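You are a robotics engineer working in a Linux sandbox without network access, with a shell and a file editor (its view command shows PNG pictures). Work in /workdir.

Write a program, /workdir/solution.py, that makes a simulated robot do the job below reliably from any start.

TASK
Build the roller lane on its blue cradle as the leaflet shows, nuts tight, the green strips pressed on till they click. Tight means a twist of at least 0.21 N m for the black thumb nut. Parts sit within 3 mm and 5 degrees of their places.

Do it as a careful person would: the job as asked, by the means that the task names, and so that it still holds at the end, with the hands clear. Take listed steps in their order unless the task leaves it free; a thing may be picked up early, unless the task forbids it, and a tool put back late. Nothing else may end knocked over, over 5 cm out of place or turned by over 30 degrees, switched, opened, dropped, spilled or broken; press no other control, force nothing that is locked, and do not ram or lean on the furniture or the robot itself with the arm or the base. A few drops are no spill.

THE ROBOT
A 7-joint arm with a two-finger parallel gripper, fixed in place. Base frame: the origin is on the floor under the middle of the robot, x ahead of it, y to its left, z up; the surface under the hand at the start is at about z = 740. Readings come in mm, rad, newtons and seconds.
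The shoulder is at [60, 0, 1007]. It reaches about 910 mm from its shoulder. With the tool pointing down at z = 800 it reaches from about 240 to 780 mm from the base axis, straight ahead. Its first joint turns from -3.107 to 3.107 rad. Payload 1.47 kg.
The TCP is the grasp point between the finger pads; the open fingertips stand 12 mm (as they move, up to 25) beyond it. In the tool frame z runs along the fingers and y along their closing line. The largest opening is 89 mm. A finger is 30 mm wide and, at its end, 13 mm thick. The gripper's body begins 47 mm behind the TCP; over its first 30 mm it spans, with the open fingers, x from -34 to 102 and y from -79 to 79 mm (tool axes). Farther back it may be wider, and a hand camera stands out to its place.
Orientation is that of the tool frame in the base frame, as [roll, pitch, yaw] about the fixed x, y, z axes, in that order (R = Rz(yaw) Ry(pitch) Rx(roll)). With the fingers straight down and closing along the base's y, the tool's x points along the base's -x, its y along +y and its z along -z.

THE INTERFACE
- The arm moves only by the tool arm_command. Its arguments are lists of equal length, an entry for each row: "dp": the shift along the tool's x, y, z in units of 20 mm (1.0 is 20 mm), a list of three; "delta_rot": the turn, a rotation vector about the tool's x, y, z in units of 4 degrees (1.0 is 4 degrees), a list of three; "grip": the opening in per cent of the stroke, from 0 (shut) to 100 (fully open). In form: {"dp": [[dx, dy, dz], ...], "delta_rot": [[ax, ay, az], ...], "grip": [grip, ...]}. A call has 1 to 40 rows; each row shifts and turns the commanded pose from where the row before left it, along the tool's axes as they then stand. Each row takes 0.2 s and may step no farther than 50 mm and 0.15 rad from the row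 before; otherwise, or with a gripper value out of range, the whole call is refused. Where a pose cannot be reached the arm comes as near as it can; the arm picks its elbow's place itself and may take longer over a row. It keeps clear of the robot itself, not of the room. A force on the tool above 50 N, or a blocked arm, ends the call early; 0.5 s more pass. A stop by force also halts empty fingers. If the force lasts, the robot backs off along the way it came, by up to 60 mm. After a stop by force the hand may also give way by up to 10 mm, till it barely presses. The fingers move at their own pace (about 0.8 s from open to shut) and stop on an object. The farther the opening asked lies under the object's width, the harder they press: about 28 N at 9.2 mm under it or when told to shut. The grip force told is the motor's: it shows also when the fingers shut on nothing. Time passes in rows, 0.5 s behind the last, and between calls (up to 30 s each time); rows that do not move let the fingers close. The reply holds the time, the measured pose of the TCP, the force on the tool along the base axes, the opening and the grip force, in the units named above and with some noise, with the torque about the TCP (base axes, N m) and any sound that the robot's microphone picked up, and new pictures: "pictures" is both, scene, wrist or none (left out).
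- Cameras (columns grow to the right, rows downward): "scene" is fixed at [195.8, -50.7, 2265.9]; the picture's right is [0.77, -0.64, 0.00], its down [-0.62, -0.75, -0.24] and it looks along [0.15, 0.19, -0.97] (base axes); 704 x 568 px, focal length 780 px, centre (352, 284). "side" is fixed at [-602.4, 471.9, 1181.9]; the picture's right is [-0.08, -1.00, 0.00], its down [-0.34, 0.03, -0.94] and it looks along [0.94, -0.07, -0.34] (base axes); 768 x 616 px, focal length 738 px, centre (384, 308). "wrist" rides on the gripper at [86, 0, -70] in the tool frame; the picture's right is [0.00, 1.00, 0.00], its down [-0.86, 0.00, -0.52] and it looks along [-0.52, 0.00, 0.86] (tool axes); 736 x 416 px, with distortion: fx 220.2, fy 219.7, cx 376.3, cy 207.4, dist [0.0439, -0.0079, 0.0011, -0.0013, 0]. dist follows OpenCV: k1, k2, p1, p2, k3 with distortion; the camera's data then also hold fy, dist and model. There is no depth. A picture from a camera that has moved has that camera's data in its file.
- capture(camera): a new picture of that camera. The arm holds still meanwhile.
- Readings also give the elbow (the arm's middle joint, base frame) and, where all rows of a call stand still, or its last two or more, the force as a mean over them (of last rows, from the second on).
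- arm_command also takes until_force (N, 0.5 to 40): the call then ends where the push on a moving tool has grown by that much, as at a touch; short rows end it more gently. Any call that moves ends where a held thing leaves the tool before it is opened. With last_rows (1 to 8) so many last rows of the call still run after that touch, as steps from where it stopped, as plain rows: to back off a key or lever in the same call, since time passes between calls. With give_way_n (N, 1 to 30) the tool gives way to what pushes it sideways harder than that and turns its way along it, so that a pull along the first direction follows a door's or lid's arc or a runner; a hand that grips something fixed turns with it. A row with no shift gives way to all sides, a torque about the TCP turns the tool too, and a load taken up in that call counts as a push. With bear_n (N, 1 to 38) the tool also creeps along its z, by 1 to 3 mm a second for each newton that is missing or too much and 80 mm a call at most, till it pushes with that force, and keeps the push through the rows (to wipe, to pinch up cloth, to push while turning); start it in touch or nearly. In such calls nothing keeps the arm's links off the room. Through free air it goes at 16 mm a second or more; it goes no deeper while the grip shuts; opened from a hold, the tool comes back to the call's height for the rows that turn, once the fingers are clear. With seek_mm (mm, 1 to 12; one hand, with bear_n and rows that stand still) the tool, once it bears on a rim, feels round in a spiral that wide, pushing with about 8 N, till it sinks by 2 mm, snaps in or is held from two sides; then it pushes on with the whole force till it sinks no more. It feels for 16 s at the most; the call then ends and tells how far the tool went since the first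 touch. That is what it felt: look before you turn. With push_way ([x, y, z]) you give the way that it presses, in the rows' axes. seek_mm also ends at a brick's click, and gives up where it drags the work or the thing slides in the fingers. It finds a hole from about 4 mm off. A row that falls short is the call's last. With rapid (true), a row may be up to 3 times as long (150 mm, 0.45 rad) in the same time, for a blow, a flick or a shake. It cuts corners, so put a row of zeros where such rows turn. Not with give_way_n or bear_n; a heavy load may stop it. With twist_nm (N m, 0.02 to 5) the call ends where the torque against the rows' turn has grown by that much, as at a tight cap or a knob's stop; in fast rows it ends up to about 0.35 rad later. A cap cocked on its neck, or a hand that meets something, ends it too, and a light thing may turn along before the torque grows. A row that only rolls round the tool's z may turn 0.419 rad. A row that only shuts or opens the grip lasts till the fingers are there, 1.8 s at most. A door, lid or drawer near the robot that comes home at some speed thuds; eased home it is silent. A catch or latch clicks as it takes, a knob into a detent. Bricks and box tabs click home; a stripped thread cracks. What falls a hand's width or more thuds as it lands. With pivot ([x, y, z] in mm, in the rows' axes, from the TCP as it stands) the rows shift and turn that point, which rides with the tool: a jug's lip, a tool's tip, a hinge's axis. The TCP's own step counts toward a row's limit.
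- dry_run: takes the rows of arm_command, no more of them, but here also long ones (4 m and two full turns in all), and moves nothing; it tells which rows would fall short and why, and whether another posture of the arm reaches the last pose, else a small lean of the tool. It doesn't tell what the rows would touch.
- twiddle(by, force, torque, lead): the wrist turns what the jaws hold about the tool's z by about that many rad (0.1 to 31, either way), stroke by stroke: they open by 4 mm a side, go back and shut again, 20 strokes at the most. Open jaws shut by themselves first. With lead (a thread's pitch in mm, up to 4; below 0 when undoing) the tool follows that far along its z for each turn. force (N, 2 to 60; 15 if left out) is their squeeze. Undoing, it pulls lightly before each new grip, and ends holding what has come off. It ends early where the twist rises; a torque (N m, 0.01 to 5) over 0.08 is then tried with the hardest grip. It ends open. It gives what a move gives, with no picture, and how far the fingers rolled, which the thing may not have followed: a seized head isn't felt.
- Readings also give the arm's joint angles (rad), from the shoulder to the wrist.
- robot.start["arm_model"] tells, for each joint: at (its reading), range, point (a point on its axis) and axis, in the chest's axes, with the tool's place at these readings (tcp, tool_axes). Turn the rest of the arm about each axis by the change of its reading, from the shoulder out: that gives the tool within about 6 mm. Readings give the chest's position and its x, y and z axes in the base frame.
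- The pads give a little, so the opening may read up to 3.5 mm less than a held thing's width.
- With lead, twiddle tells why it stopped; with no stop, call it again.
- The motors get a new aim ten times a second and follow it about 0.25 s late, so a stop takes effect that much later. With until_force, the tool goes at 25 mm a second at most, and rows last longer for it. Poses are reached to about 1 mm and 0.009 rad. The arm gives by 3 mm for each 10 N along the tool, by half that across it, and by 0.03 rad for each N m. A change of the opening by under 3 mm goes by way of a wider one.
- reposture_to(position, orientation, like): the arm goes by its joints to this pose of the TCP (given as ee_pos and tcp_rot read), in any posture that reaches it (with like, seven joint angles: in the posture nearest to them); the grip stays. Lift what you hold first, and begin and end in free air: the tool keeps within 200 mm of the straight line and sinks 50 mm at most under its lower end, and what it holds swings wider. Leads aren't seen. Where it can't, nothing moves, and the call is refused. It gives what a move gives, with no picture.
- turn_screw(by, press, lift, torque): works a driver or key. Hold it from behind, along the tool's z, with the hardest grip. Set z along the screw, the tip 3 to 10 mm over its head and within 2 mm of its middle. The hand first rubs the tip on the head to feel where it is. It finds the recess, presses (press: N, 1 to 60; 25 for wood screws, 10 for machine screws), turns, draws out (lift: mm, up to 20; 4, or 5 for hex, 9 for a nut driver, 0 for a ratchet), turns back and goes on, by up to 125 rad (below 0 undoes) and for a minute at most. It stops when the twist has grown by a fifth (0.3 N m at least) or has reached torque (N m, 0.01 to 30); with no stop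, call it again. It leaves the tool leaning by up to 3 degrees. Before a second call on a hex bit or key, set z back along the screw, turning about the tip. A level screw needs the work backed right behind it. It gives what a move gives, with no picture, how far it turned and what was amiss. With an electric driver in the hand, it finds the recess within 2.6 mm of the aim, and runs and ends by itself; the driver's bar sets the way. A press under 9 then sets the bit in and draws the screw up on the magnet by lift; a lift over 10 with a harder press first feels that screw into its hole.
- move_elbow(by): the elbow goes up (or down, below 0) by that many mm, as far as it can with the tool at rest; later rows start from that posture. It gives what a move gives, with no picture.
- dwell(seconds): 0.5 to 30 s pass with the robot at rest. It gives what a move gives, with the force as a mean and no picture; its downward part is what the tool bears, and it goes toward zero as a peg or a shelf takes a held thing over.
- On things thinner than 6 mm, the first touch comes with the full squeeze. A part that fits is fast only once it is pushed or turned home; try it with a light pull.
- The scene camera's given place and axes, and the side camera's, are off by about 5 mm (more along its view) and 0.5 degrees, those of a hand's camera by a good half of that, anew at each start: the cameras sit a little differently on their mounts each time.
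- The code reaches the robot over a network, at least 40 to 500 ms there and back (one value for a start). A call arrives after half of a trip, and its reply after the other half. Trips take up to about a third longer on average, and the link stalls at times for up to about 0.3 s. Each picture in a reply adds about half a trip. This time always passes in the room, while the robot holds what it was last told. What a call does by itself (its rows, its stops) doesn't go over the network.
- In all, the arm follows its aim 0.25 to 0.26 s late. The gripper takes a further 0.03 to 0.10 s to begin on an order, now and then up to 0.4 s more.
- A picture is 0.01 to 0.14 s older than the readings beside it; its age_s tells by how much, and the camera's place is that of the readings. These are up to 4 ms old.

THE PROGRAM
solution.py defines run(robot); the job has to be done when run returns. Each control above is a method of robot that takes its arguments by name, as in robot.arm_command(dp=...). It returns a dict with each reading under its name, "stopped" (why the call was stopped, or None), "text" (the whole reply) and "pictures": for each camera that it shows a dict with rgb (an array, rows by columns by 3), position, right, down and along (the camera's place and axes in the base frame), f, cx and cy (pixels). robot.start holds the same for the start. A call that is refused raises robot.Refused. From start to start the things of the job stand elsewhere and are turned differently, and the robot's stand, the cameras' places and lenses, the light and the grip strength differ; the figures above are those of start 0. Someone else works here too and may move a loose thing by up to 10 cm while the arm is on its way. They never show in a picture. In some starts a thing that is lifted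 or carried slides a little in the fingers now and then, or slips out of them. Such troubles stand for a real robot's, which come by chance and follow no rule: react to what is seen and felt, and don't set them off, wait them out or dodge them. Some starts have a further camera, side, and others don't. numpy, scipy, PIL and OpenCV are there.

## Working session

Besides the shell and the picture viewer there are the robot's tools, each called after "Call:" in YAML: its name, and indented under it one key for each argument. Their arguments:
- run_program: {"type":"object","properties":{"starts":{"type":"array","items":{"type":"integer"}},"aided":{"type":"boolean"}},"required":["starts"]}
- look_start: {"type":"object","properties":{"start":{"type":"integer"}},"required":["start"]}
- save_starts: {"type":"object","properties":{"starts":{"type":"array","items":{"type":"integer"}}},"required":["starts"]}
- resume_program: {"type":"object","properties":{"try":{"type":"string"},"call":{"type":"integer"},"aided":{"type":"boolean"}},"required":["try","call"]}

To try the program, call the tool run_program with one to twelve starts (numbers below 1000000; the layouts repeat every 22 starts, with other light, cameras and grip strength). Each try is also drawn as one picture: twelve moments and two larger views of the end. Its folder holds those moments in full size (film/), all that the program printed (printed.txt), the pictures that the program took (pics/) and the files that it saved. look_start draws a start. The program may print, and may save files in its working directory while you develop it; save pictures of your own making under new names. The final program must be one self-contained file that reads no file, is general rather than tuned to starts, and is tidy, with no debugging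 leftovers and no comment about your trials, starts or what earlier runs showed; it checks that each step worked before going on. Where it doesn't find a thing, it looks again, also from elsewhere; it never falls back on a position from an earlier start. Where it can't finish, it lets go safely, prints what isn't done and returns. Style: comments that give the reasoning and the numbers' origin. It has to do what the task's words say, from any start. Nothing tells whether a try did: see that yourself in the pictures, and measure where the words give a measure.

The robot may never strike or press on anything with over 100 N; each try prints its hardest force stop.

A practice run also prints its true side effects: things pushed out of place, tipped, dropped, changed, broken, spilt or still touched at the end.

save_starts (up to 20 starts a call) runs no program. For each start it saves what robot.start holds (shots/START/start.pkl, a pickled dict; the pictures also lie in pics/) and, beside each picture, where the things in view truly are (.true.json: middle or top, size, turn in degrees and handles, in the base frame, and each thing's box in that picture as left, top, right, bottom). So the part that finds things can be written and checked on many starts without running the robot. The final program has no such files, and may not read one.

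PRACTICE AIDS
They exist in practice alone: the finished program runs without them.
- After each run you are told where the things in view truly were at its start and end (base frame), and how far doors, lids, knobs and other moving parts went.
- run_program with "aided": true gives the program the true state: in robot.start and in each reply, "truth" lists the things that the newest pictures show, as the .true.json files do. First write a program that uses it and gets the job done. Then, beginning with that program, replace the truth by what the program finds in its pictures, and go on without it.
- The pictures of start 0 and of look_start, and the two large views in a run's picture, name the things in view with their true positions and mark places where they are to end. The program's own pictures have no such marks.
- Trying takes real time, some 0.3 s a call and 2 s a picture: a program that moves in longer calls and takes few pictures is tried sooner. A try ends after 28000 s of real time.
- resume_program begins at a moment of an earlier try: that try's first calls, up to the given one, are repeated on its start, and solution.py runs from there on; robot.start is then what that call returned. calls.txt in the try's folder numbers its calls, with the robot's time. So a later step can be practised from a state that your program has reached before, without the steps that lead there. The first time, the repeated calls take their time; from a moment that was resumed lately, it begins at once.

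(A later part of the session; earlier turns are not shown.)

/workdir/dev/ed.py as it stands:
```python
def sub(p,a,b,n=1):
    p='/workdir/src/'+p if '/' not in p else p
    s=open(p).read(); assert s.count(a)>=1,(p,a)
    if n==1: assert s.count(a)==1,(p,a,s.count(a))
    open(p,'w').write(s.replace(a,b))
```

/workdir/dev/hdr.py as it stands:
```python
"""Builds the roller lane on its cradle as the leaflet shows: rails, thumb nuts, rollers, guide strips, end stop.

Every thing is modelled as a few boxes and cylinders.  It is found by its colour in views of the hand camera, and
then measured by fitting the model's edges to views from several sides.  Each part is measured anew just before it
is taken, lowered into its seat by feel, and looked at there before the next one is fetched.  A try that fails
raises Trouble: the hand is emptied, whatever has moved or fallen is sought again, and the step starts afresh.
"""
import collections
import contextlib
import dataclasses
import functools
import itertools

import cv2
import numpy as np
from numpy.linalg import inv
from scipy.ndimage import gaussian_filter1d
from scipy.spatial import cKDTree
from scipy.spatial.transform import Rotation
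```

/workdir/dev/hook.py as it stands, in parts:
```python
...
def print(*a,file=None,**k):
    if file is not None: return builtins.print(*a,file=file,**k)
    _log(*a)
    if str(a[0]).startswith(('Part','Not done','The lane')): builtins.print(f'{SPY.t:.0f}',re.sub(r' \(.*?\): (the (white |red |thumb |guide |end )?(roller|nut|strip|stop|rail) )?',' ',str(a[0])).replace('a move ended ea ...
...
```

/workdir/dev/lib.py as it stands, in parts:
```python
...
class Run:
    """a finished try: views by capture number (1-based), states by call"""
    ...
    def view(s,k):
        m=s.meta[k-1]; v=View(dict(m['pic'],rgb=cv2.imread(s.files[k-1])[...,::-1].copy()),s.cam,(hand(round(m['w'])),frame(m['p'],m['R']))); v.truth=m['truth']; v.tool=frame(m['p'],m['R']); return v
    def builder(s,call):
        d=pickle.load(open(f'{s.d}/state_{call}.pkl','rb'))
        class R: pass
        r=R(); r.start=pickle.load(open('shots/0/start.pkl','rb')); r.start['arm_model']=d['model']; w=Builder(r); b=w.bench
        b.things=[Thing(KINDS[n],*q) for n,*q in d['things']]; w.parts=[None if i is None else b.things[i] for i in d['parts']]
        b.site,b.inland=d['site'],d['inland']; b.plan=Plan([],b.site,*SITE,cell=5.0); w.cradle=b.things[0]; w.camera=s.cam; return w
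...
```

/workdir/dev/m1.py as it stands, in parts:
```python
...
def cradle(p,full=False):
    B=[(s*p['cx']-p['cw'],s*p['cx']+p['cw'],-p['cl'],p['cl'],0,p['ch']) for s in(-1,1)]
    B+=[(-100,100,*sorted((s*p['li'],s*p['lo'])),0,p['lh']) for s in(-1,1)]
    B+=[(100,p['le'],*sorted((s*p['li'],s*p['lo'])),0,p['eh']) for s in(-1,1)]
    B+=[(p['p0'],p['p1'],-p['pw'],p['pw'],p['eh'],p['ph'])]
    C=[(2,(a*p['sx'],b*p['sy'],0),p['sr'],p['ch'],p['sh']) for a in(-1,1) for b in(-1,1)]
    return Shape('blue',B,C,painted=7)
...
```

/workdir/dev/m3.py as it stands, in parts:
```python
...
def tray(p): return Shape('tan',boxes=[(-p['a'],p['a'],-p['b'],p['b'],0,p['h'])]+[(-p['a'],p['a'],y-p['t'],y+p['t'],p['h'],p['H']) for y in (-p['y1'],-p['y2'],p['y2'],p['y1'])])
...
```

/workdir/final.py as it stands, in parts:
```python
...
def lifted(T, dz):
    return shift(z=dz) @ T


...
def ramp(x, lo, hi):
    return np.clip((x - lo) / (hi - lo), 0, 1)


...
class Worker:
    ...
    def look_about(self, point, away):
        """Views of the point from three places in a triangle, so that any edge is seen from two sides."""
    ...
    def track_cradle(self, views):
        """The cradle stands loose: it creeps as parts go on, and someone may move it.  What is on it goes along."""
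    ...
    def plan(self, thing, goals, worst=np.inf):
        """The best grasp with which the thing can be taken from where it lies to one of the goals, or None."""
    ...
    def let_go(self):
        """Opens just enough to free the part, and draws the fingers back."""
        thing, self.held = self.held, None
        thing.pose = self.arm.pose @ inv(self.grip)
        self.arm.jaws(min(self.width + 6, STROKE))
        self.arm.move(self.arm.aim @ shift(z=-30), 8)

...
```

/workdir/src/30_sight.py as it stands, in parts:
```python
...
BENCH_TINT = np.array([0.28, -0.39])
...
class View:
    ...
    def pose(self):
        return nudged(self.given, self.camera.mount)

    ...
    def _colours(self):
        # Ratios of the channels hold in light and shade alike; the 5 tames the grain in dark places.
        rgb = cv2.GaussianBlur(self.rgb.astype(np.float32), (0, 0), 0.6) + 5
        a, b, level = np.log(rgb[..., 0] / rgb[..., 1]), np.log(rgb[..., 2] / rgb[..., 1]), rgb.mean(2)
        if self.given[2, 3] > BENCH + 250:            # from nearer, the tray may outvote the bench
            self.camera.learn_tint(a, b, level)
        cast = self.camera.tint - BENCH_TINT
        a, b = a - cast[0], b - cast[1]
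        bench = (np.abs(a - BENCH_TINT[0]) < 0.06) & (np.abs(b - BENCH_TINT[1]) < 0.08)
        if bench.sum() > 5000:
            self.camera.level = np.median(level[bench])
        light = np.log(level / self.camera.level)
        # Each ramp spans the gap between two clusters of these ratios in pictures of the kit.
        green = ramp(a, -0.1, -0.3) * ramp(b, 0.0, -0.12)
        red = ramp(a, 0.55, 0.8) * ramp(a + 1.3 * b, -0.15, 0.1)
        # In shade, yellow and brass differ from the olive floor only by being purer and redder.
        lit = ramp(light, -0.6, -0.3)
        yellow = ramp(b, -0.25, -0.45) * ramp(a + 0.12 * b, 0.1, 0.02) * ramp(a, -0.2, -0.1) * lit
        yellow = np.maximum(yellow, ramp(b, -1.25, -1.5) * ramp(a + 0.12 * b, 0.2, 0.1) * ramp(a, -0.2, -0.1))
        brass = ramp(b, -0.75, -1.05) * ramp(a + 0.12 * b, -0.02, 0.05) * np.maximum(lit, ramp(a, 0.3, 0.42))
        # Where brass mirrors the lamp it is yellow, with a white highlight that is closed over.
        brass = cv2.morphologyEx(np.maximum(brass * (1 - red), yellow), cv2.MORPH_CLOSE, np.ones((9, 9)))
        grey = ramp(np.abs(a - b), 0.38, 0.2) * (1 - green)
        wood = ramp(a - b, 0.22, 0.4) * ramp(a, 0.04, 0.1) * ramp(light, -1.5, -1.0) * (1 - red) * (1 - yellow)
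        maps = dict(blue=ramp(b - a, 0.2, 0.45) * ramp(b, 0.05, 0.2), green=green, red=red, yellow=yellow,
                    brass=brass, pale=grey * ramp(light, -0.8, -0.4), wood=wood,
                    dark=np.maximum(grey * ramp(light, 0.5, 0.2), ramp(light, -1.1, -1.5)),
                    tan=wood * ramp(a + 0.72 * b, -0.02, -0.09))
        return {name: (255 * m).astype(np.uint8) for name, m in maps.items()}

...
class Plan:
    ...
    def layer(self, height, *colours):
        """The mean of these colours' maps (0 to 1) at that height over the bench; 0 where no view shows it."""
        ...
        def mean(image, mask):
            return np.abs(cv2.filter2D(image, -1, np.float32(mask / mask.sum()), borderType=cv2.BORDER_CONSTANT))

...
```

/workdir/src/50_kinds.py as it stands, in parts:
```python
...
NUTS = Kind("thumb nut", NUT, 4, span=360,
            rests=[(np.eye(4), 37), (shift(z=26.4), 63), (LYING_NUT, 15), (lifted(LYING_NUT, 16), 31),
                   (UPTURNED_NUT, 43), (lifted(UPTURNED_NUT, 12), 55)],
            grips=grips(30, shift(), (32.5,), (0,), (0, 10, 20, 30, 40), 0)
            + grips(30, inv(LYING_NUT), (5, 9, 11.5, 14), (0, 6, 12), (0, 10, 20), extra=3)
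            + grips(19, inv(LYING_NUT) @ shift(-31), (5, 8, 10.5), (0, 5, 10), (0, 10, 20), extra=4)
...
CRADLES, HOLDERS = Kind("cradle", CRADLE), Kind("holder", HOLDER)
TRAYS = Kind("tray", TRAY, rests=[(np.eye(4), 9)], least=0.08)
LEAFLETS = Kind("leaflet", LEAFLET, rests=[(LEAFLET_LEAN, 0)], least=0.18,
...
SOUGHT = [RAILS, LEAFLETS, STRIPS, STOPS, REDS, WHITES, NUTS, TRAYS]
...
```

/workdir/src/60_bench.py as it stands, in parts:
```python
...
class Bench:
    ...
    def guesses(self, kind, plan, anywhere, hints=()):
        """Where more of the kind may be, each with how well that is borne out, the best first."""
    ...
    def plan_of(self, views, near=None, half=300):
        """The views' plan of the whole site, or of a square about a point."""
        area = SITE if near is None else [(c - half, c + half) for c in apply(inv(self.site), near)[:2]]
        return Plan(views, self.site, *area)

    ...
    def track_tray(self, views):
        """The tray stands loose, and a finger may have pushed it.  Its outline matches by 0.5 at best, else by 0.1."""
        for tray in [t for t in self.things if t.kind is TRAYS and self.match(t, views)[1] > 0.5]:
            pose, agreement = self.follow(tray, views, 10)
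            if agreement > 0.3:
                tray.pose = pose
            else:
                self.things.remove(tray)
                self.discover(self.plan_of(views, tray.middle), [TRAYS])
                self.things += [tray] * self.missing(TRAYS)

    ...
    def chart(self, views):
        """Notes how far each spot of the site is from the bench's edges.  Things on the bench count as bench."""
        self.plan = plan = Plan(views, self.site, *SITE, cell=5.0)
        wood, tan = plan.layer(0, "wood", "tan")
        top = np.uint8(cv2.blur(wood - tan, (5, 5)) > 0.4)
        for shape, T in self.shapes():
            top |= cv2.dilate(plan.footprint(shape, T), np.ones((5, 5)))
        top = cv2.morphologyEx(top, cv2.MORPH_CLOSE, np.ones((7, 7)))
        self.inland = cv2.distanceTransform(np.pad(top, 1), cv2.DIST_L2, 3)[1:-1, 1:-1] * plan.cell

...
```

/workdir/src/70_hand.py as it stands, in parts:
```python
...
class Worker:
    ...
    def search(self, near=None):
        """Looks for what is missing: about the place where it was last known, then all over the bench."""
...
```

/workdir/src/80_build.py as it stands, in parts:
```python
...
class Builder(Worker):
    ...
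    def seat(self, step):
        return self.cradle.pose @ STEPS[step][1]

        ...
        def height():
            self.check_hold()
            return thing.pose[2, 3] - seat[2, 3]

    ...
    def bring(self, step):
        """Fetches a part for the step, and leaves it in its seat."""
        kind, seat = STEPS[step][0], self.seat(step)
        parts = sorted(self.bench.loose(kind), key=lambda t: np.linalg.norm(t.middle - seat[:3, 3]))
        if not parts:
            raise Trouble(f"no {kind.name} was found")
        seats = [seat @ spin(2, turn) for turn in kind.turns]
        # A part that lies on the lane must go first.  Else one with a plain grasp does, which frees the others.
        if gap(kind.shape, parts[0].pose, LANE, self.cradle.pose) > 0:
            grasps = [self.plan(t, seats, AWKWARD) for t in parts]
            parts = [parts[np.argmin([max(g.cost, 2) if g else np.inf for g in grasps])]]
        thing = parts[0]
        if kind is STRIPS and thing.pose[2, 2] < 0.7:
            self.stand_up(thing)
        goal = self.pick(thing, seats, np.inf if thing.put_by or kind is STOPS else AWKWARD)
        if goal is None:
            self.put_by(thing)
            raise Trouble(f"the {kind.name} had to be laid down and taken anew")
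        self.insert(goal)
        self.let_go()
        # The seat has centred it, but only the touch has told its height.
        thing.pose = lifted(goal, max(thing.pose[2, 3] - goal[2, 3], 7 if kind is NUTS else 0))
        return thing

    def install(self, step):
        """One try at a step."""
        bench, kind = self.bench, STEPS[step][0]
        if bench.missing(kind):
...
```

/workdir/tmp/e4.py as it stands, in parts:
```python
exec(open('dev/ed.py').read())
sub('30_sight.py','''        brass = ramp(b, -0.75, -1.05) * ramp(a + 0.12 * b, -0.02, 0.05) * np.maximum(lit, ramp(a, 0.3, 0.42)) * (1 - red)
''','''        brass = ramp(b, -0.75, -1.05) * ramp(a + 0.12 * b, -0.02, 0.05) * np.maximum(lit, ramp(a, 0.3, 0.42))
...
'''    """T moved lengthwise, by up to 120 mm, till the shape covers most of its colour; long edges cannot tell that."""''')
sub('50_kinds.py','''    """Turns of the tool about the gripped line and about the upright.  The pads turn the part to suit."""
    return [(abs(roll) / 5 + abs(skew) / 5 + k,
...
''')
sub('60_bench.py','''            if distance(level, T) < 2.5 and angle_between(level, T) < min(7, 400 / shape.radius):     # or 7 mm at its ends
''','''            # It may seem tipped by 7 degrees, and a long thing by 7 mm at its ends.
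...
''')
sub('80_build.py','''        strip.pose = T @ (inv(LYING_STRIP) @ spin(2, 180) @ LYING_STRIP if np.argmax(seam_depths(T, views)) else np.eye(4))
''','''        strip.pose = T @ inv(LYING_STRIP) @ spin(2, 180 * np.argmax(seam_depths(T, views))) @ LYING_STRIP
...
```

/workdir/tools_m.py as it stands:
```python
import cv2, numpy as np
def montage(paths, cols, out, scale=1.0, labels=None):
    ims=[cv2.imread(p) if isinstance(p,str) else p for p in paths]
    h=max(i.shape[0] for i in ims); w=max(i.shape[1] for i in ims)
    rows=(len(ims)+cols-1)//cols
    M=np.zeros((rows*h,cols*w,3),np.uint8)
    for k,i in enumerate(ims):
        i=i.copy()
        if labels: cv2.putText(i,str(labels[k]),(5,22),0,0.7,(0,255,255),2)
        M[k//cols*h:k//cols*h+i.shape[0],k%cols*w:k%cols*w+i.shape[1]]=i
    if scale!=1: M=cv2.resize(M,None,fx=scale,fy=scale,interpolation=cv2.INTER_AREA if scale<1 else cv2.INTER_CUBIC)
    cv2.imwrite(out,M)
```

```bash
cd /workdir && d=runs/030_start253; sed -n 22,95p $d/log.txt | cut -c1-170 | grep -v "measure 4\|follow 1 "; grep -h "seek" runs/030*/log.txt | cut -c1-150
```

```text
54 #27 p12 SEARCH None
99 #40 p18   follow 6 tray [-296.8   66.7    0.2] y-0.2 p-0.1 r-0.0 m0.45 moved 0.5 
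99 #40 p18 discover 6 False 0s missing {'white roller': 1}
99 #40 p18   guesses white roller [(np.float64(0.48), '[-365.    -2.    23.5] y89.5 p0.3 r-0.0'), (np.float64(0.08), '[632.1 229.3  56. ] y89.8 p0.0 r0.0')]
112 #46 p21   guesses white roller [(np.float64(0.68), '[-365.    -4.9   22. ] y89.9 p0.4 r-0.0'), (np.float64(0.02), '[-323.1  -38.    63.2] y-0.2 p-0.4 r-0.0')]
112 #46 p21 discover 3 True 3s missing {}
       white roller [-365.    -4.9   22. ] y89.9 p0.4 r-0.0
112 #46 p21 mount [-0.7  2.8 -0.9] [0.55, -0.13, 0.1] [0.24, -0.36]
112 #46 p21 ==== STEP 1 rail
112 #46 p21 PICK white roller [-144.5  -10.4   11.7] y112.4 p-0.0 r-0.0
125 #54 p24   measure 3 white roller [-144.7   -9.6   11.6] y112.6 p-0.1 r-0.0 m0.82 moved 0.8 
125 #54 p24   follow 3 tray [-296.9   66.3    0.2] y-0.2 p-0.1 r-0.0 m0.49 moved 0.4 
138 #64 p25   feel False [-144.7   -8.6   32.1] y112.4 p0.1 r0.2 F [0.0, 0.5, -0.1] M [0.0, 0.0, -0.01]
138 #64 p25 PUT DOWN [305.   5.  11.] y90.0 p-0.0 r-0.0
148 #67 p25   feel False [304.8   5.7  30.8] y89.9 p-0.2 r-0.1 F [1.0, -0.4, -0.2] M [0.0, -0.02, 0.02]
148 #68 p26   slide [-1.  0. -2.] 2 deg planned 
154 #73 p26   feel True [304.8   4.8  13.5] y89.9 p0.3 r-0.4 F [-0.4, 1.0, -0.5] M [0.01, -0.07, 0.01]
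157 #75 p26 PICK rail [  0.1 167.7   0.8] y1.0 p-0.0 r-0.0
167 #84 p29   measure 3 rail [ -0.1 167.2   0.7] y1.0 p0.1 r0.1 m0.99 moved 0.5 
167 #84 p29   follow 3 tray [-296.9   66.1    0.3] y-0.0 p0.0 r-0.1 m0.70 moved 0.2 
182 #93 p30   feel False [  0.4 166.1  21. ] y0.8 p0.0 r-0.0 F [0.0, 0.3, -1.9] M [-0.04, 0.05, -0.02]
186 #96 p30   feel False [-1.4 80.1 66.9] y-0.2 p0.0 r0.0 F [0.5, 0.1, -2.9] M [0.0, 0.02, 0.0]
186 #97 p31   cradle match 0.68 share 0.51
199 #101 p31   feel True [-1.5 80.1 16.9] y-0.2 p0.0 r0.0 F [-0.4, -0.2, -2.0] M [-0.04, 0.01, 0.01]
208 #109 p34   follow 3 cradle [-1.5  0.7  0.3] y-0.2 p0.1 r0.1 m0.74 moved 0.2 
208 #109 p34   measure 3 rail [-1.2 80.  16.7] y-0.2 p-0.0 r0.1 m0.98 moved 0.4 
208 #109 p34 ==== STEP 2 rail
208 #109 p34 PICK rail [ 18.7 237.6   0.7] y0.5 p-0.0 r0.1
218 #117 p37   measure 3 rail [ 18.6 237.4   0.7] y0.5 p0.0 r0.2 m0.98 moved 0.1 
218 #117 p37   follow 3 tray [-296.8   66.5    0.3] y-0.2 p0.0 r0.0 m0.59 moved 0.5 
226 #121 p38 SEARCH [535.5 409.7 757.2]
236 #129 p41   follow 3 tray [-297.1   66.5    0.2] y-0.2 p-0.1 r-0.0 m0.60 moved 0.3 
236 #129 p41 discover 3 False 0s missing {'rail': 1}
236 #129 p41   guesses rail [(np.float64(0.82), '[-10.4 178.    0.7] y-1.1 p0.1 r0.1'), (np.float64(0.09), '[-18.7  24.8  17.1] y179.7 p0.2 r-4.3'), (np.float64(0.03), '[
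258 #135 p44   guesses rail [(np.float64(0.75), '[-10.6 178.1   0.9] y-1.0 p0.1 r0.1'), (np.float64(0.07), '[34.7 24.2 -0. ] y-178.5 p0.0 r0.0'), (np.float64(0.03), '[ 30
258 #135 p44 discover 3 True 15s missing {}
       rail [-10.6 178.1   0.9] y-1.0 p0.1 r0.1
Part 2 (rail): the rail was not under the hand.
281 #141 p47   follow 3 cradle [-1.6  0.7  0.3] y-0.1 p0.1 r0.1 m0.75 moved 0.1 
281 #141 p47 ==== STEP 2 rail
281 #141 p47 PICK rail [-10.6 178.1   0.9] y-1.0 p0.1 r0.1
291 #149 p50   measure 3 rail [-10.5 177.9   0.7] y-1.0 p0.1 r0.1 m0.98 moved 0.3 
291 #149 p50   follow 3 tray [-296.9   66.4    0.2] y-0.1 p-0.1 r-0.0 m0.67 moved 0.2 
306 #157 p51   feel False [-10.1 177.7  19.6] y-0.9 p0.0 r0.1 F [-0.3, -0.7, -1.7] M [0.0, 0.0, -0.02]
315 #160 p51   feel False [ -2.1 -79.5  66.1] y179.7 p-0.0 r-0.1 F [0.1, 0.2, -1.6] M [0.02, -0.01, -0.01]
315 #161 p52   cradle match 0.65 share 0.46
325 #166 p52   feel True [ -2.7 -78.3  35.7] y179.7 p-0.0 r-0.1 F [0.1, -0.2, -2.3] M [0.0, 0.02, 0.03]
329 #167 p52   seek [ -1.1 -78.7  16.6] y179.8 p-0.2 r-0.2 stopped in row 3: it sank and bears again, or is h
331 #168 p52   feel True [ -1.1 -78.   16.4] y179.7 p-0.2 r-0.3 F [0.6, 0.0, 0.5] M [-0.16, -0.14, -0.06]
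341 #176 p55   follow 3 cradle [-1.4  0.7  0.2] y-0.1 p0.2 r0.0 m0.80 moved 0.2 
341 #176 p55   measure 3 rail [ -2.3 -78.8  16.7] y179.8 p0.0 r0.0 m0.95 moved 0.9 
341 #176 p55 ==== STEP 3 thumb nut
341 #176 p55 PICK thumb nut [241.2  -9.    0.8] y-0.0 p0.0 r0.0
350 #184 p58   measure 3 thumb nut [240.7  -9.1   0.8] y-0.0 p0.0 r0.0 m0.88 moved 0.5 
358 #191 p59   feel False [240.7  -9.   20.8] y-120.3 p0.1 r0.0 F [-0.7, 0.9, -0.4] M [0.01, 0.0, 0.04]
365 #194 p59   feel False [-101.3  -77.8   48.9] y-120.3 p0.1 r0.0 F [0.5, -0.5, -0.5] M [0.02, 0.01, -0.01]
365 #195 p60   slide [ 0.  0. -1.] 0 deg planned 
365 #195 p60   cradle match 0.73 share 0.27
371 #198 p60   feel True [-101.7  -77.9   27.2] y-120.3 p0.1 r0.0 F [-0.8, -1.8, 1.5] M [0.01, 0.06, -0.07]
449 #238 p60   roll stopped [-101.1  -78.2   79.1] y87.1 p0.1 r0.1 [0.0, 0.04, -0.03]
      466.0 #241 twid n=0 {'by': 20, 'force': 15, 'torque': 0.31, 'lead': 1.25} p=[233.8, 275.8, 819.3] F=[-0.6, -0.3, 0.3] M=[0.03, 0.01, 0.0] w=44.9 q3=0.26 q7=-1.30 ['
474 #248 p63   follow 3 cradle [-1.5  0.7  0.3] y-0.1 p0.2 r0.0 m0.75 moved 0.2 
474 #248 p63   measure 3 thumb nut [-102.1  -78.    19.9] y-120.1 p-0.6 r-0.9 m0.84 moved 1.2 
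474 #248 p63 ==== STEP 4 thumb nut
474 #248 p63 PICK thumb nut [241.8  53.6   0.8] y-0.0 p0.1 r0.0
245 #146 p43   seek [ -0.2 -81.2  16.3] y-179.5 p0.1 r-0.1 stopped in row 3: it sank and bears again, or is h
306 #178 p51   seek [-100.9  -85.2   27.6] y-0.0 p-0.9 r-0.3 None
653 #404 p125   seek [ -1.3 -80.6  18.5] y180.0 p-1.2 r0.6 stopped in row 3: it sank and bears again, or is h
841 #508 p141   seek [97.4 76.1 26.5] y-150.2 p-0.3 r-0.0 stopped in row 3: it sank and bears again, or is h
1109 #652 p157   seek [-103.2   78.    26.5] y-120.4 p-0.2 r0.2 stopped in row 3: it sank and bears again, or is h
1686 #1022 p261   seek [-24.7  -0.6  37.3] y90.4 p-0.4 r0.5 stopped in row 3: it sank and bears again, or is h
1934 #1189 p304   seek [135.4  -1.8  38.4] y-90.7 p0.1 r-0.5 stopped in row 3: it sank and bears again, or is h
241 #122 p33   seek [-99.5 -84.9  25.8] y-90.7 p-0.5 r0.3 None
392 #196 p41   seek [100.6  74.3  25.9] y-120.3 p-0.3 r-0.3 None
806 #417 p64   seek [-140.6   -4.6   36.1] y91.1 p0.3 r-0.6 None
865 #449 p72   seek [-100.6   -4.    36.2] y91.2 p0.4 r-0.7 None
517 #297 p54   seek [103.4 -84.   26.7] y-150.2 p-0.5 r0.1 stopped in row 3: it sank and bears again, or is h
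657 #370 p62   seek [-97.1  74.4  26.7] y-89.7 p-1.4 r-0.0 stopped in row 3: it sank and bears again, or is h
380 #190 p56   seek [  3.  -82.6  21.5] y180.0 p-0.3 r-0.0 stopped in row 3: it sank and bears again, or is h
587 #300 p72   seek [102.5  74.1  26.1] y60.0 p0.6 r-0.0 stopped in row 3: it sank and bears again, or is h
308 #150 p35   seek [ -1.1 -78.6  22. ] y179.9 p-0.2 r0.5 stopped in row 3: it sank and bears again, or is h
809 #402 p85   seek [100.  -77.7  26.8] y-90.8 p0.4 r0.6 stopped in row 3: it sank and bears again, or is h
1500 #773 p157   seek [19.9 -0.7 37. ] y91.0 p-0.0 r-0.4 stopped in row 3: it sank and bears again, or is h
1574 #806 p165   seek [59.7 -1.4 36.2] y-90.7 p0.1 r1.5 None
1879 #990 p211   seek [178.6  -0.4   9.1] y90.0 p1.2 r-0.2 stopped in row 3: it sank and bears again, or is h
329 #167 p52   seek [ -1.1 -78.7  16.6] y179.8 p-0.2 r-0.2 stopped in row 3: it sank and bears again, or is h
523 #276 p68   seek [102.8  75.4  25.5] y-120.7 p-0.5 r-0.3 None
830 #386 p75   seek [-99.3  74.7  24.7] y-120.1 p-0.2 r0.4 None
591 #328 p66   seek [102.  -77.3  26.3] y-150.0 p-0.5 r0.2 stopped in row 3: it sank and bears again, or is h
1104 #647 p122   seek [61.8 -1.3 37.3] y90.2 p0.1 r-0.7 stopped in row 3: it sank and bears again, or is h
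```

```bash
cd /workdir && export OMP_NUM_THREADS=1 OPENBLAS_NUM_THREADS=1 && cat > tmp/t4.py <<'EOF'
exec(open('dev/lib.py').read())
import re
part=int(sys.argv[1])
VAR=dict(old=lambda a,b,l:ramp(a+0.72*b,-0.02,-0.09),
  A=lambda a,b,l:ramp(0.11*l-a-0.65*b,-0.03,0.05),
  B=lambda a,b,l:ramp(0.11*l-a-0.65*b,-0.06,0.08),
  C=lambda a,b,l:ramp(0.2*l-a-0.65*b,-0.08,0.1),
  D=lambda a,b,l:ramp(0.11*l-a-0.65*b,-0.04,0.03))
for d in sorted(glob.glob('runs/02[367]*')+glob.glob('runs/030*'))[part::2]:
    r=Run(d[5:]); call=min(int(f.split('_')[-1][:-4]) for f in glob.glob(d+'/state_*.pkl')); w=r.builder(call); b=w.bench
    L=open(d+'/log.txt').read(); n=int(re.search(r' p(\d+) discover',L)[1]); nv=int(re.search(r'discover (\d+)',L)[1])
    b.things=[t for t in b.things if t.kind is not TRAYS]
    V=[r.view(k) for k in range(n-nv+1,n+1)]; F=[]
    for v in V:
        rgb=cv2.GaussianBlur(v.rgb.astype(np.float32),(0,0),0.6)+5
        a,bb,lev=np.log(rgb[...,0]/rgb[...,1]),np.log(rgb[...,2]/rgb[...,1]),rgb.mean(2); c=r.cam.tint-BENCH_TINT; a,bb=a-c[0],bb-c[1]
        bench=(np.abs(a-BENCH_TINT[0])<0.06)&(np.abs(bb-BENCH_TINT[1])<0.08); l0=np.median(lev[bench]); F.append((a,bb,np.log(lev/l0)))
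    out=d[-3:]
    for k,f in VAR.items():
        for v,x in zip(V,F): v.maps['tan']=np.uint8(v.maps['wood']*f(*x))
        G=b.guesses(TRAYS,b.plan_of(V),False)
        out+=f" | {k} "+(f"{G[0][0]:.2f} {(inv(b.site)@G[0][1].pose)[:2,3].round().astype(int).tolist()} {G[1][0] if len(G)>1 else 0:.2f}" if G else 'none')
    print(out,flush=True)
EOF
(timeout 560 python3 tmp/t4.py 0 > tmp/o0.txt 2>&1 & timeout 560 python3 tmp/t4.py 1 > tmp/o1.txt 2>&1; wait); sort tmp/o0.txt tmp/o1.txt
```

```text
220 | old 0.16 [-295, 64] 0.00 | A 0.39 [-295, 64] 0.03 | B 0.39 [-295, 64] 0.00 | C 0.39 [-295, 64] 0.01 | D 0.32 [-295, 64] 0.02
221 | old 0.15 [-294, 64] 0.01 | A 0.54 [-294, 64] 0.00 | B 0.51 [-294, 64] 0.00 | C 0.55 [-294, 64] 0.00 | D 0.52 [-294, 64] 0.01
222 | old 0.19 [-295, 63] 0.00 | A 0.57 [-295, 63] 0.03 | B 0.53 [-295, 63] 0.06 | C 0.53 [-295, 63] 0.06 | D 0.47 [-295, 63] 0.01
223 | old 0.08 [-298, 63] 0.00 | A 0.38 [-298, 63] 0.01 | B 0.37 [-298, 63] 0.02 | C 0.44 [-298, 63] 0.01 | D 0.29 [-298, 63] 0.02
224 | old 0.15 [-295, 63] 0.00 | A 0.54 [-295, 63] 0.03 | B 0.51 [-295, 63] 0.07 | C 0.51 [-295, 63] 0.09 | D 0.52 [-295, 63] 0.03
225 | old 0.11 [-295, 62] 0.00 | A 0.31 [-295, 62] 0.00 | B 0.31 [-295, 62] 0.01 | C 0.35 [-295, 62] 0.01 | D 0.26 [-295, 62] 0.01
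226 | old 0.14 [-283, 25] 0.01 | A 0.37 [-283, 25] 0.01 | B 0.35 [-283, 25] 0.01 | C 0.34 [-283, 25] 0.01 | D 0.37 [-283, 25] 0.01
227 | old 0.18 [-268, 32] 0.01 | A 0.39 [-268, 32] 0.01 | B 0.39 [-268, 32] 0.03 | C 0.37 [-268, 32] 0.00 | D 0.33 [-268, 32] 0.01
228 | old 0.12 [-302, 62] 0.00 | A 0.43 [-302, 62] 0.00 | B 0.38 [-302, 62] 0.04 | C 0.42 [-302, 62] 0.06 | D 0.40 [-302, 62] 0.01
229 | old 0.16 [-293, 63] 0.00 | A 0.30 [-293, 63] 0.03 | B 0.31 [-293, 63] 0.04 | C 0.33 [-293, 63] 0.04 | D 0.24 [-293, 63] 0.04
230 | old 0.13 [-296, 66] 0.01 | A 0.39 [-296, 66] 0.00 | B 0.38 [-296, 66] 0.00 | C 0.37 [-296, 66] 0.01 | D 0.32 [-296, 66] 0.00
231 | old 0.22 [-297, 67] 0.00 | A 0.39 [-297, 67] 0.07 | B 0.41 [-297, 67] 0.08 | C 0.36 [-297, 67] 0.08 | D 0.30 [-297, 67] 0.06
232 | old 0.11 [-296, 64] 0.00 | A 0.28 [-296, 64] 0.01 | B 0.27 [-296, 64] 0.00 | C 0.32 [-296, 64] 0.00 | D 0.21 [-296, 64] 0.01
233 | old 0.17 [-297, 57] 0.00 | A 0.47 [-297, 57] 0.00 | B 0.43 [-297, 57] 0.00 | C 0.39 [-297, 57] 0.00 | D 0.45 [-297, 57] 0.01
234 | old 0.15 [-277, 47] 0.00 | A 0.29 [-277, 47] 0.02 | B 0.28 [-277, 47] 0.00 | C 0.30 [-277, 47] 0.02 | D 0.22 [-277, 47] 0.00
235 | old 0.20 [-306, 69] 0.01 | A 0.56 [-306, 69] 0.02 | B 0.52 [-306, 69] 0.02 | C 0.49 [-306, 69] 0.09 | D 0.54 [-306, 69] 0.02
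236 | old 0.09 [-309, 87] 0.01 | A 0.48 [-309, 87] 0.01 | B 0.44 [-309, 87] 0.02 | C 0.50 [-309, 87] 0.08 | D 0.45 [-309, 87] 0.01
237 | old 0.10 [-292, 68] 0.01 | A 0.36 [-292, 68] 0.01 | B 0.33 [-292, 68] 0.00 | C 0.37 [-292, 68] 0.01 | D 0.40 [-292, 68] 0.01
238 | old 0.14 [-296, 62] 0.00 | A 0.44 [-296, 62] 0.02 | B 0.43 [-296, 62] 0.02 | C 0.41 [-296, 62] 0.01 | D 0.39 [-296, 62] 0.02
239 | old 0.09 [-289, 75] 0.00 | A 0.43 [-289, 75] 0.00 | B 0.39 [-289, 75] 0.00 | C 0.45 [-289, 75] 0.00 | D 0.42 [-289, 75] 0.02
240 | old 0.16 [-298, 64] 0.00 | A 0.47 [-298, 64] 0.03 | B 0.47 [-298, 64] 0.03 | C 0.47 [-298, 64] 0.07 | D 0.36 [-298, 64] 0.01
241 | old 0.11 [-296, 63] 0.00 | A 0.47 [-296, 63] 0.00 | B 0.46 [-296, 63] 0.00 | C 0.45 [-296, 63] 0.01 | D 0.43 [-296, 63] 0.01
242 | old 0.12 [-293, 63] 0.00 | A 0.33 [-293, 63] 0.02 | B 0.34 [-293, 63] 0.02 | C 0.39 [-293, 63] 0.01 | D 0.25 [-293, 63] 0.03
243 | old 0.16 [-294, 68] 0.00 | A 0.54 [-294, 68] 0.00 | B 0.51 [-294, 68] 0.03 | C 0.52 [-294, 68] 0.03 | D 0.44 [-294, 68] 0.03
244 | old 0.15 [-294, 62] 0.01 | A 0.50 [-294, 62] 0.00 | B 0.46 [-294, 62] 0.00 | C 0.47 [-294, 62] 0.00 | D 0.44 [-294, 62] 0.01
245 | old 0.11 [-299, 58] 0.00 | A 0.31 [-299, 58] 0.00 | B 0.32 [-299, 58] 0.02 | C 0.34 [-299, 58] 0.04 | D 0.25 [-299, 58] 0.03
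246 | old 0.14 [-298, 61] 0.00 | A 0.48 [-298, 61] 0.03 | B 0.45 [-298, 61] 0.07 | C 0.46 [-298, 61] 0.09 | D 0.49 [-298, 61] 0.03
247 | old 0.02 [-293, 64] 0.00 | A 0.35 [-299, 64] 0.00 | B 0.28 [-299, 64] 0.01 | C 0.38 [-299, 64] 0.00 | D 0.34 [-299, 64] 0.01
248 | old 0.13 [-286, 23] 0.01 | A 0.32 [-286, 23] 0.02 | B 0.31 [-286, 23] 0.02 | C 0.31 [-286, 23] 0.02 | D 0.30 [-286, 23] 0.02
249 | old 0.14 [-275, 32] 0.01 | A 0.39 [-275, 32] 0.01 | B 0.37 [-275, 32] 0.01 | C 0.38 [-275, 32] 0.00 | D 0.42 [-275, 32] 0.01
250 | old 0.15 [-292, 61] 0.00 | A 0.39 [-292, 61] 0.02 | B 0.38 [-292, 61] 0.07 | C 0.36 [-295, 61] 0.07 | D 0.35 [-292, 61] 0.06
251 | old 0.10 [-294, 61] 0.01 | A 0.41 [-294, 61] 0.03 | B 0.40 [-294, 61] 0.03 | C 0.47 [-294, 61] 0.01 | D 0.36 [-294, 61] 0.04
252 | old 0.14 [-295, 65] 0.00 | A 0.40 [-295, 65] 0.01 | B 0.40 [-295, 65] 0.00 | C 0.39 [-295, 65] 0.00 | D 0.32 [-295, 65] 0.01
253 | old 0.18 [-297, 66] 0.01 | A 0.50 [-297, 66] 0.00 | B 0.46 [-297, 66] 0.00 | C 0.44 [-297, 66] 0.08 | D 0.49 [-297, 66] 0.04
254 | old 0.14 [-294, 65] 0.01 | A 0.38 [-294, 65] 0.00 | B 0.35 [-294, 65] 0.01 | C 0.34 [-294, 65] 0.02 | D 0.36 [-294, 65] 0.01
255 | old 0.08 [-293, 67] 0.00 | A 0.37 [-293, 67] 0.00 | B 0.33 [-293, 67] 0.01 | C 0.37 [-293, 67] 0.00 | D 0.41 [-293, 67] 0.01
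```

```bash
cd /workdir && export OMP_NUM_THREADS=1 OPENBLAS_NUM_THREADS=1 && cat > tmp/e5.py <<'EOF'
exec(open('dev/ed.py').read())
sub('30_sight.py','''        maps = dict(blue=''','''        # The bench is redder than the floor and the tray.  Glare pales the tray's hue, but it stays the brighter.
        brown, tan = wood * ramp(a + 0.72 * b, -0.09, -0.02), wood * ramp(0.11 * light - a - 0.65 * b, -0.03, 0.05)
        maps = dict(blue=''')
sub('30_sight.py','''                    brass=brass, pale=grey * ramp(light, -0.8, -0.4), wood=wood,
                    dark=np.maximum(grey * ramp(light, 0.5, 0.2), ramp(light, -1.1, -1.5)),
                    tan=wood * ramp(a + 0.72 * b, -0.02, -0.09))
''','''                    brass=brass, wood=wood, brown=brown, tan=tan, pale=grey * ramp(light, -0.8, -0.4),
                    dark=np.maximum(grey * ramp(light, 0.5, 0.2), ramp(light, -1.1, -1.5)))
''')
sub('60_bench.py','''        wood, tan = plan.layer(0, "wood", "tan")
        top = np.uint8(cv2.blur(wood - tan, (5, 5)) > 0.4)
''','''        top = np.uint8(cv2.blur(plan.layer(0, "brown")[0], (5, 5)) > 0.4)
''')
sub('60_bench.py','''Its outline matches by 0.5 at best, else by 0.1."""''','''In its place it matches by over 0.4."""''')
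sub('50_kinds.py','least=0.08)','least=0.12)')
sub('80_build.py','''        self.let_go()
        # The seat has centred it, but only the touch has told its height.
        thing.pose = lifted(goal, max(thing.pose[2, 3] - goal[2, 3], 7 if kind is NUTS else 0))
''','''        self.let_go()
        # If it went in somewhat to one side, then the feeling round has dragged the cradle along.
        if np.linalg.norm((thing.pose - goal)[:2, 3]) > 2.5:
            self.track_cradle(self.look_about(self.cradle.middle, 230))
            goal = self.seat(step) @ inv(seat) @ goal
        # The seat has centred it, but only the touch has told its height.
        thing.pose = lifted(goal, max(thing.pose[2, 3] - goal[2, 3], 7 if kind is NUTS else 0))
''')
EOF
python3 tmp/e5.py && ./mk.sh && awk 'length>120{print FILENAME":"FNR": "length}' final.py; cat > tmp/t5.py <<'EOF'
exec(open('dev/lib.py').read())
import re
part=int(sys.argv[1])
for d in sorted(glob.glob('runs/02[367]*')+glob.glob('runs/030*'))[part::2]:
    r=Run(d[5:]); call=min(int(f.split('_')[-1][:-4]) for f in glob.glob(d+'/state_*.pkl')); w=r.builder(call); b=w.bench
    L=open(d+'/log.txt').read(); n=int(re.search(r' p(\d+) discover',L)[1]); nv=int(re.search(r'discover (\d+)',L)[1])
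    known=list(b.things); b.things=b.things[:1]
    V=[r.view(k) for k in range(n-nv+1,n+1)]; plan=b.plan_of(V); out=d[-3:]
    for kind in SOUGHT:
        G=b.guesses(kind,plan,False); good=[];bad=[]
        for q,t in G: (good if any(k.kind is kind and np.linalg.norm(k.middle-t.middle)<15 for k in known) else bad).append(q)
        out+=f" | {kind.name.split()[-1][:4]} {min(good,default=0):.2f}{'' if len(good)==kind.count else '*'}/{max(bad,default=0):.2f}"
        b.things+=[t for q,t in G[:kind.count] if q>kind.least]
    print(out,flush=True)
EOF
(timeout 570 python3 tmp/t5.py 0 > tmp/o0.txt 2>&1 & timeout 570 python3 tmp/t5.py 1 > tmp/o1.txt 2>&1; wait); sort tmp/o0.txt tmp/o1.txt
```

```text
220 | rail 0.66/0.15 | leaf 0.38/0.04 | stri 0.80/0.03 | stop 0.30/0.06 | roll 0.69/0.00 | roll 0.46/0.22 | nut 0.55/0.13 | tray 0.39/0.03
221 | rail 0.80/0.17 | leaf 0.43/0.04 | stri 0.76/0.00 | stop 0.39/0.00 | roll 0.44/0.00 | roll 0.43/0.18 | nut 0.63/0.11 | tray 0.54/0.00
222 | rail 0.49/0.21 | leaf 0.39/0.02 | stri 0.70/0.04 | stop 0.50/0.00 | roll 0.72/0.00 | roll 0.38/0.12 | nut 0.42/0.07 | tray 0.57/0.03
223 | rail 0.50/0.19 | leaf 0.40/0.00 | stri 0.75/0.00 | stop 0.38/0.00 | roll 0.67/0.00 | roll 0.24/0.20 | nut 0.55/0.06 | tray 0.38/0.02
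224 | rail 0.77/0.19 | leaf 0.41/0.03 | stri 0.61/0.00 | stop 0.55/0.00 | roll 0.77/0.00 | roll 0.36/0.11 | nut 0.61/0.14 | tray 0.53/0.03
225 | rail 0.79/0.18 | leaf 0.42/0.00 | stri 0.78/0.04 | stop 0.37/0.00 | roll 0.67/0.00 | roll 0.32/0.11 | nut 0.65/0.13 | tray 0.31/0.01
226 | rail 0.55/0.21 | leaf 0.43/0.03 | stri 0.73/0.06 | stop 0.34/0.06 | roll 0.41/0.00 | roll 0.30/0.26 | nut 0.38/0.13 | tray 0.37/0.01
227 | rail 0.61/0.18 | leaf 0.40/0.02 | stri 0.70/0.00 | stop 0.37/0.00 | roll 0.38/0.00 | roll 0.32/0.26 | nut 0.52/0.04 | tray 0.40/0.01
228 | rail 0.37/0.17 | leaf 0.41/0.05 | stri 0.60/0.04 | stop 0.35/0.00 | roll 0.62/0.00 | roll 0.38/0.20 | nut 0.37/0.13 | tray 0.43/0.01
229 | rail 0.72/0.18 | leaf 0.45/0.04 | stri 0.64/0.05 | stop 0.41/0.00 | roll 0.50/0.04 | roll 0.26/0.05 | nut 0.53/0.07 | tray 0.30/0.05
230 | rail 0.76/0.10 | leaf 0.40/0.02 | stri 0.76/0.00 | stop 0.34/0.06 | roll 0.50/0.00 | roll 0.33/0.22 | nut 0.46/0.09 | tray 0.39/0.00
231 | rail 0.75/0.21 | leaf 0.44/0.05 | stri 0.84/0.00 | stop 0.38/0.00 | roll 0.72/0.00 | roll 0.32/0.10 | nut 0.52/0.14 | tray 0.40/0.07
232 | rail 0.48/0.20 | leaf 0.32/0.06 | stri 0.71/0.00 | stop 0.45/0.00 | roll 0.35/0.07 | roll 0.15/0.15 | nut 0.58/0.10 | tray 0.28/0.01
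233 | rail 0.51/0.16 | leaf 0.34/0.05 | stri 0.62/0.04 | stop 0.26/0.04 | roll 0.67/0.00 | roll 0.44/0.09 | nut 0.68/0.14 | tray 0.46/0.00
234 | rail 0.73/0.23 | leaf 0.43/0.04 | stri 0.58/0.00 | stop 0.43/0.00 | roll 0.55/0.00 | roll 0.40/0.10 | nut 0.31/0.03 | tray 0.29/0.02
235 | rail 0.81/0.17 | leaf 0.43/0.02 | stri 0.67/0.02 | stop 0.40/0.00 | roll 0.55/0.00 | roll 0.37/0.19 | nut 0.51/0.12 | tray 0.56/0.01
236 | rail 0.62/0.18 | leaf 0.36/0.01 | stri 0.39/0.07 | stop 0.49/0.00 | roll 0.62/0.00 | roll 0.39/0.18 | nut 0.42/0.14 | tray 0.48/0.02
237 | rail 0.61/0.21 | leaf 0.39/0.04 | stri 0.70/0.00 | stop 0.40/0.05 | roll 0.47/0.00 | roll 0.44/0.18 | nut 0.54/0.10 | tray 0.39/0.01
238 | rail 0.79/0.23 | leaf 0.45/0.03 | stri 0.73/0.04 | stop 0.49/0.00 | roll 0.51/0.02 | roll 0.33/0.15 | nut 0.68/0.11 | tray 0.44/0.02
239 | rail 0.84/0.20 | leaf 0.42/0.01 | stri 0.65/0.00 | stop 0.49/0.00 | roll 0.59/0.00 | roll 0.37/0.08 | nut 0.42/0.13 | tray 0.43/0.00
240 | rail 0.57/0.14 | leaf 0.43/0.02 | stri 0.75/0.00 | stop 0.30/0.00 | roll 0.64/0.00 | roll 0.59/0.11 | nut 0.48/0.13 | tray 0.47/0.03
241 | rail 0.83/0.18 | leaf 0.38/0.02 | stri 0.74/0.00 | stop 0.25/0.00 | roll 0.63/0.00 | roll 0.44/0.16 | nut 0.67/0.11 | tray 0.47/0.01
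242 | rail 0.61/0.15 | leaf 0.34/0.03 | stri 0.78/0.03 | stop 0.38/0.05 | roll 0.66/0.00 | roll 0.54/0.22 | nut 0.48/0.12 | tray 0.34/0.02
243 | rail 0.75/0.18 | leaf 0.39/0.03 | stri 0.73/0.00 | stop 0.39/0.00 | roll 0.41/0.00 | roll 0.45/0.17 | nut 0.56/0.12 | tray 0.54/0.03
244 | rail 0.51/0.21 | leaf 0.40/0.04 | stri 0.76/0.02 | stop 0.43/0.00 | roll 0.70/0.00 | roll 0.34/0.14 | nut 0.57/0.06 | tray 0.50/0.01
245 | rail 0.53/0.19 | leaf 0.37/0.03 | stri 0.68/0.02 | stop 0.36/0.00 | roll 0.65/0.00 | roll 0.32*/0.21 | nut 0.60/0.10 | tray 0.31/0.00
246 | rail 0.73/0.22 | leaf 0.42/0.02 | stri 0.65/0.00 | stop 0.47/0.00 | roll 0.78/0.00 | roll 0.33/0.31 | nut 0.50/0.12 | tray 0.49/0.03
247 | rail 0.76/0.23 | leaf 0.44/0.00 | stri 0.83/0.04 | stop 0.36/0.00 | roll 0.67/0.00 | roll 0.35/0.13 | nut 0.35/0.10 | tray 0.00*/0.35
248 | rail 0.61/0.18 | leaf 0.42/0.03 | stri 0.71/0.06 | stop 0.33/0.03 | roll 0.41/0.00 | roll 0.24/0.14 | nut 0.36/0.13 | tray 0.30/0.02
249 | rail 0.73/0.17 | leaf 0.43/0.02 | stri 0.66/0.00 | stop 0.38/0.00 | roll 0.48/0.00 | roll 0.36/0.18 | nut 0.50/0.07 | tray 0.41/0.01
250 | rail 0.75/0.18 | leaf 0.39/0.06 | stri 0.71/0.03 | stop 0.32/0.00 | roll 0.52/0.00 | roll 0.39/0.13 | nut 0.64/0.11 | tray 0.39/0.02
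251 | rail 0.76/0.18 | leaf 0.43/0.04 | stri 0.62/0.04 | stop 0.44/0.00 | roll 0.44/0.00 | roll 0.33/0.11 | nut 0.58/0.11 | tray 0.41/0.03
252 | rail 0.81/0.14 | leaf 0.40/0.03 | stri 0.79/0.00 | stop 0.31/0.07 | roll 0.48/0.00 | roll 0.38/0.20 | nut 0.47/0.10 | tray 0.40/0.00
253 | rail 0.81/0.18 | leaf 0.39/0.03 | stri 0.80/0.00 | stop 0.42/0.00 | roll 0.73/0.00 | roll 0.39/0.11 | nut 0.62/0.11 | tray 0.51/0.00
254 | rail 0.37/0.16 | leaf 0.31/0.05 | stri 0.69/0.00 | stop 0.52/0.00 | roll 0.44/0.08 | roll 0.34/0.16 | nut 0.37/0.12 | tray 0.37/0.01
255 | rail 0.53/0.16 | leaf 0.35/0.05 | stri 0.65/0.04 | stop 0.22/0.04 | roll 0.72/0.00 | roll 0.43/0.08 | nut 0.65/0.13 | tray 0.38/0.01
```

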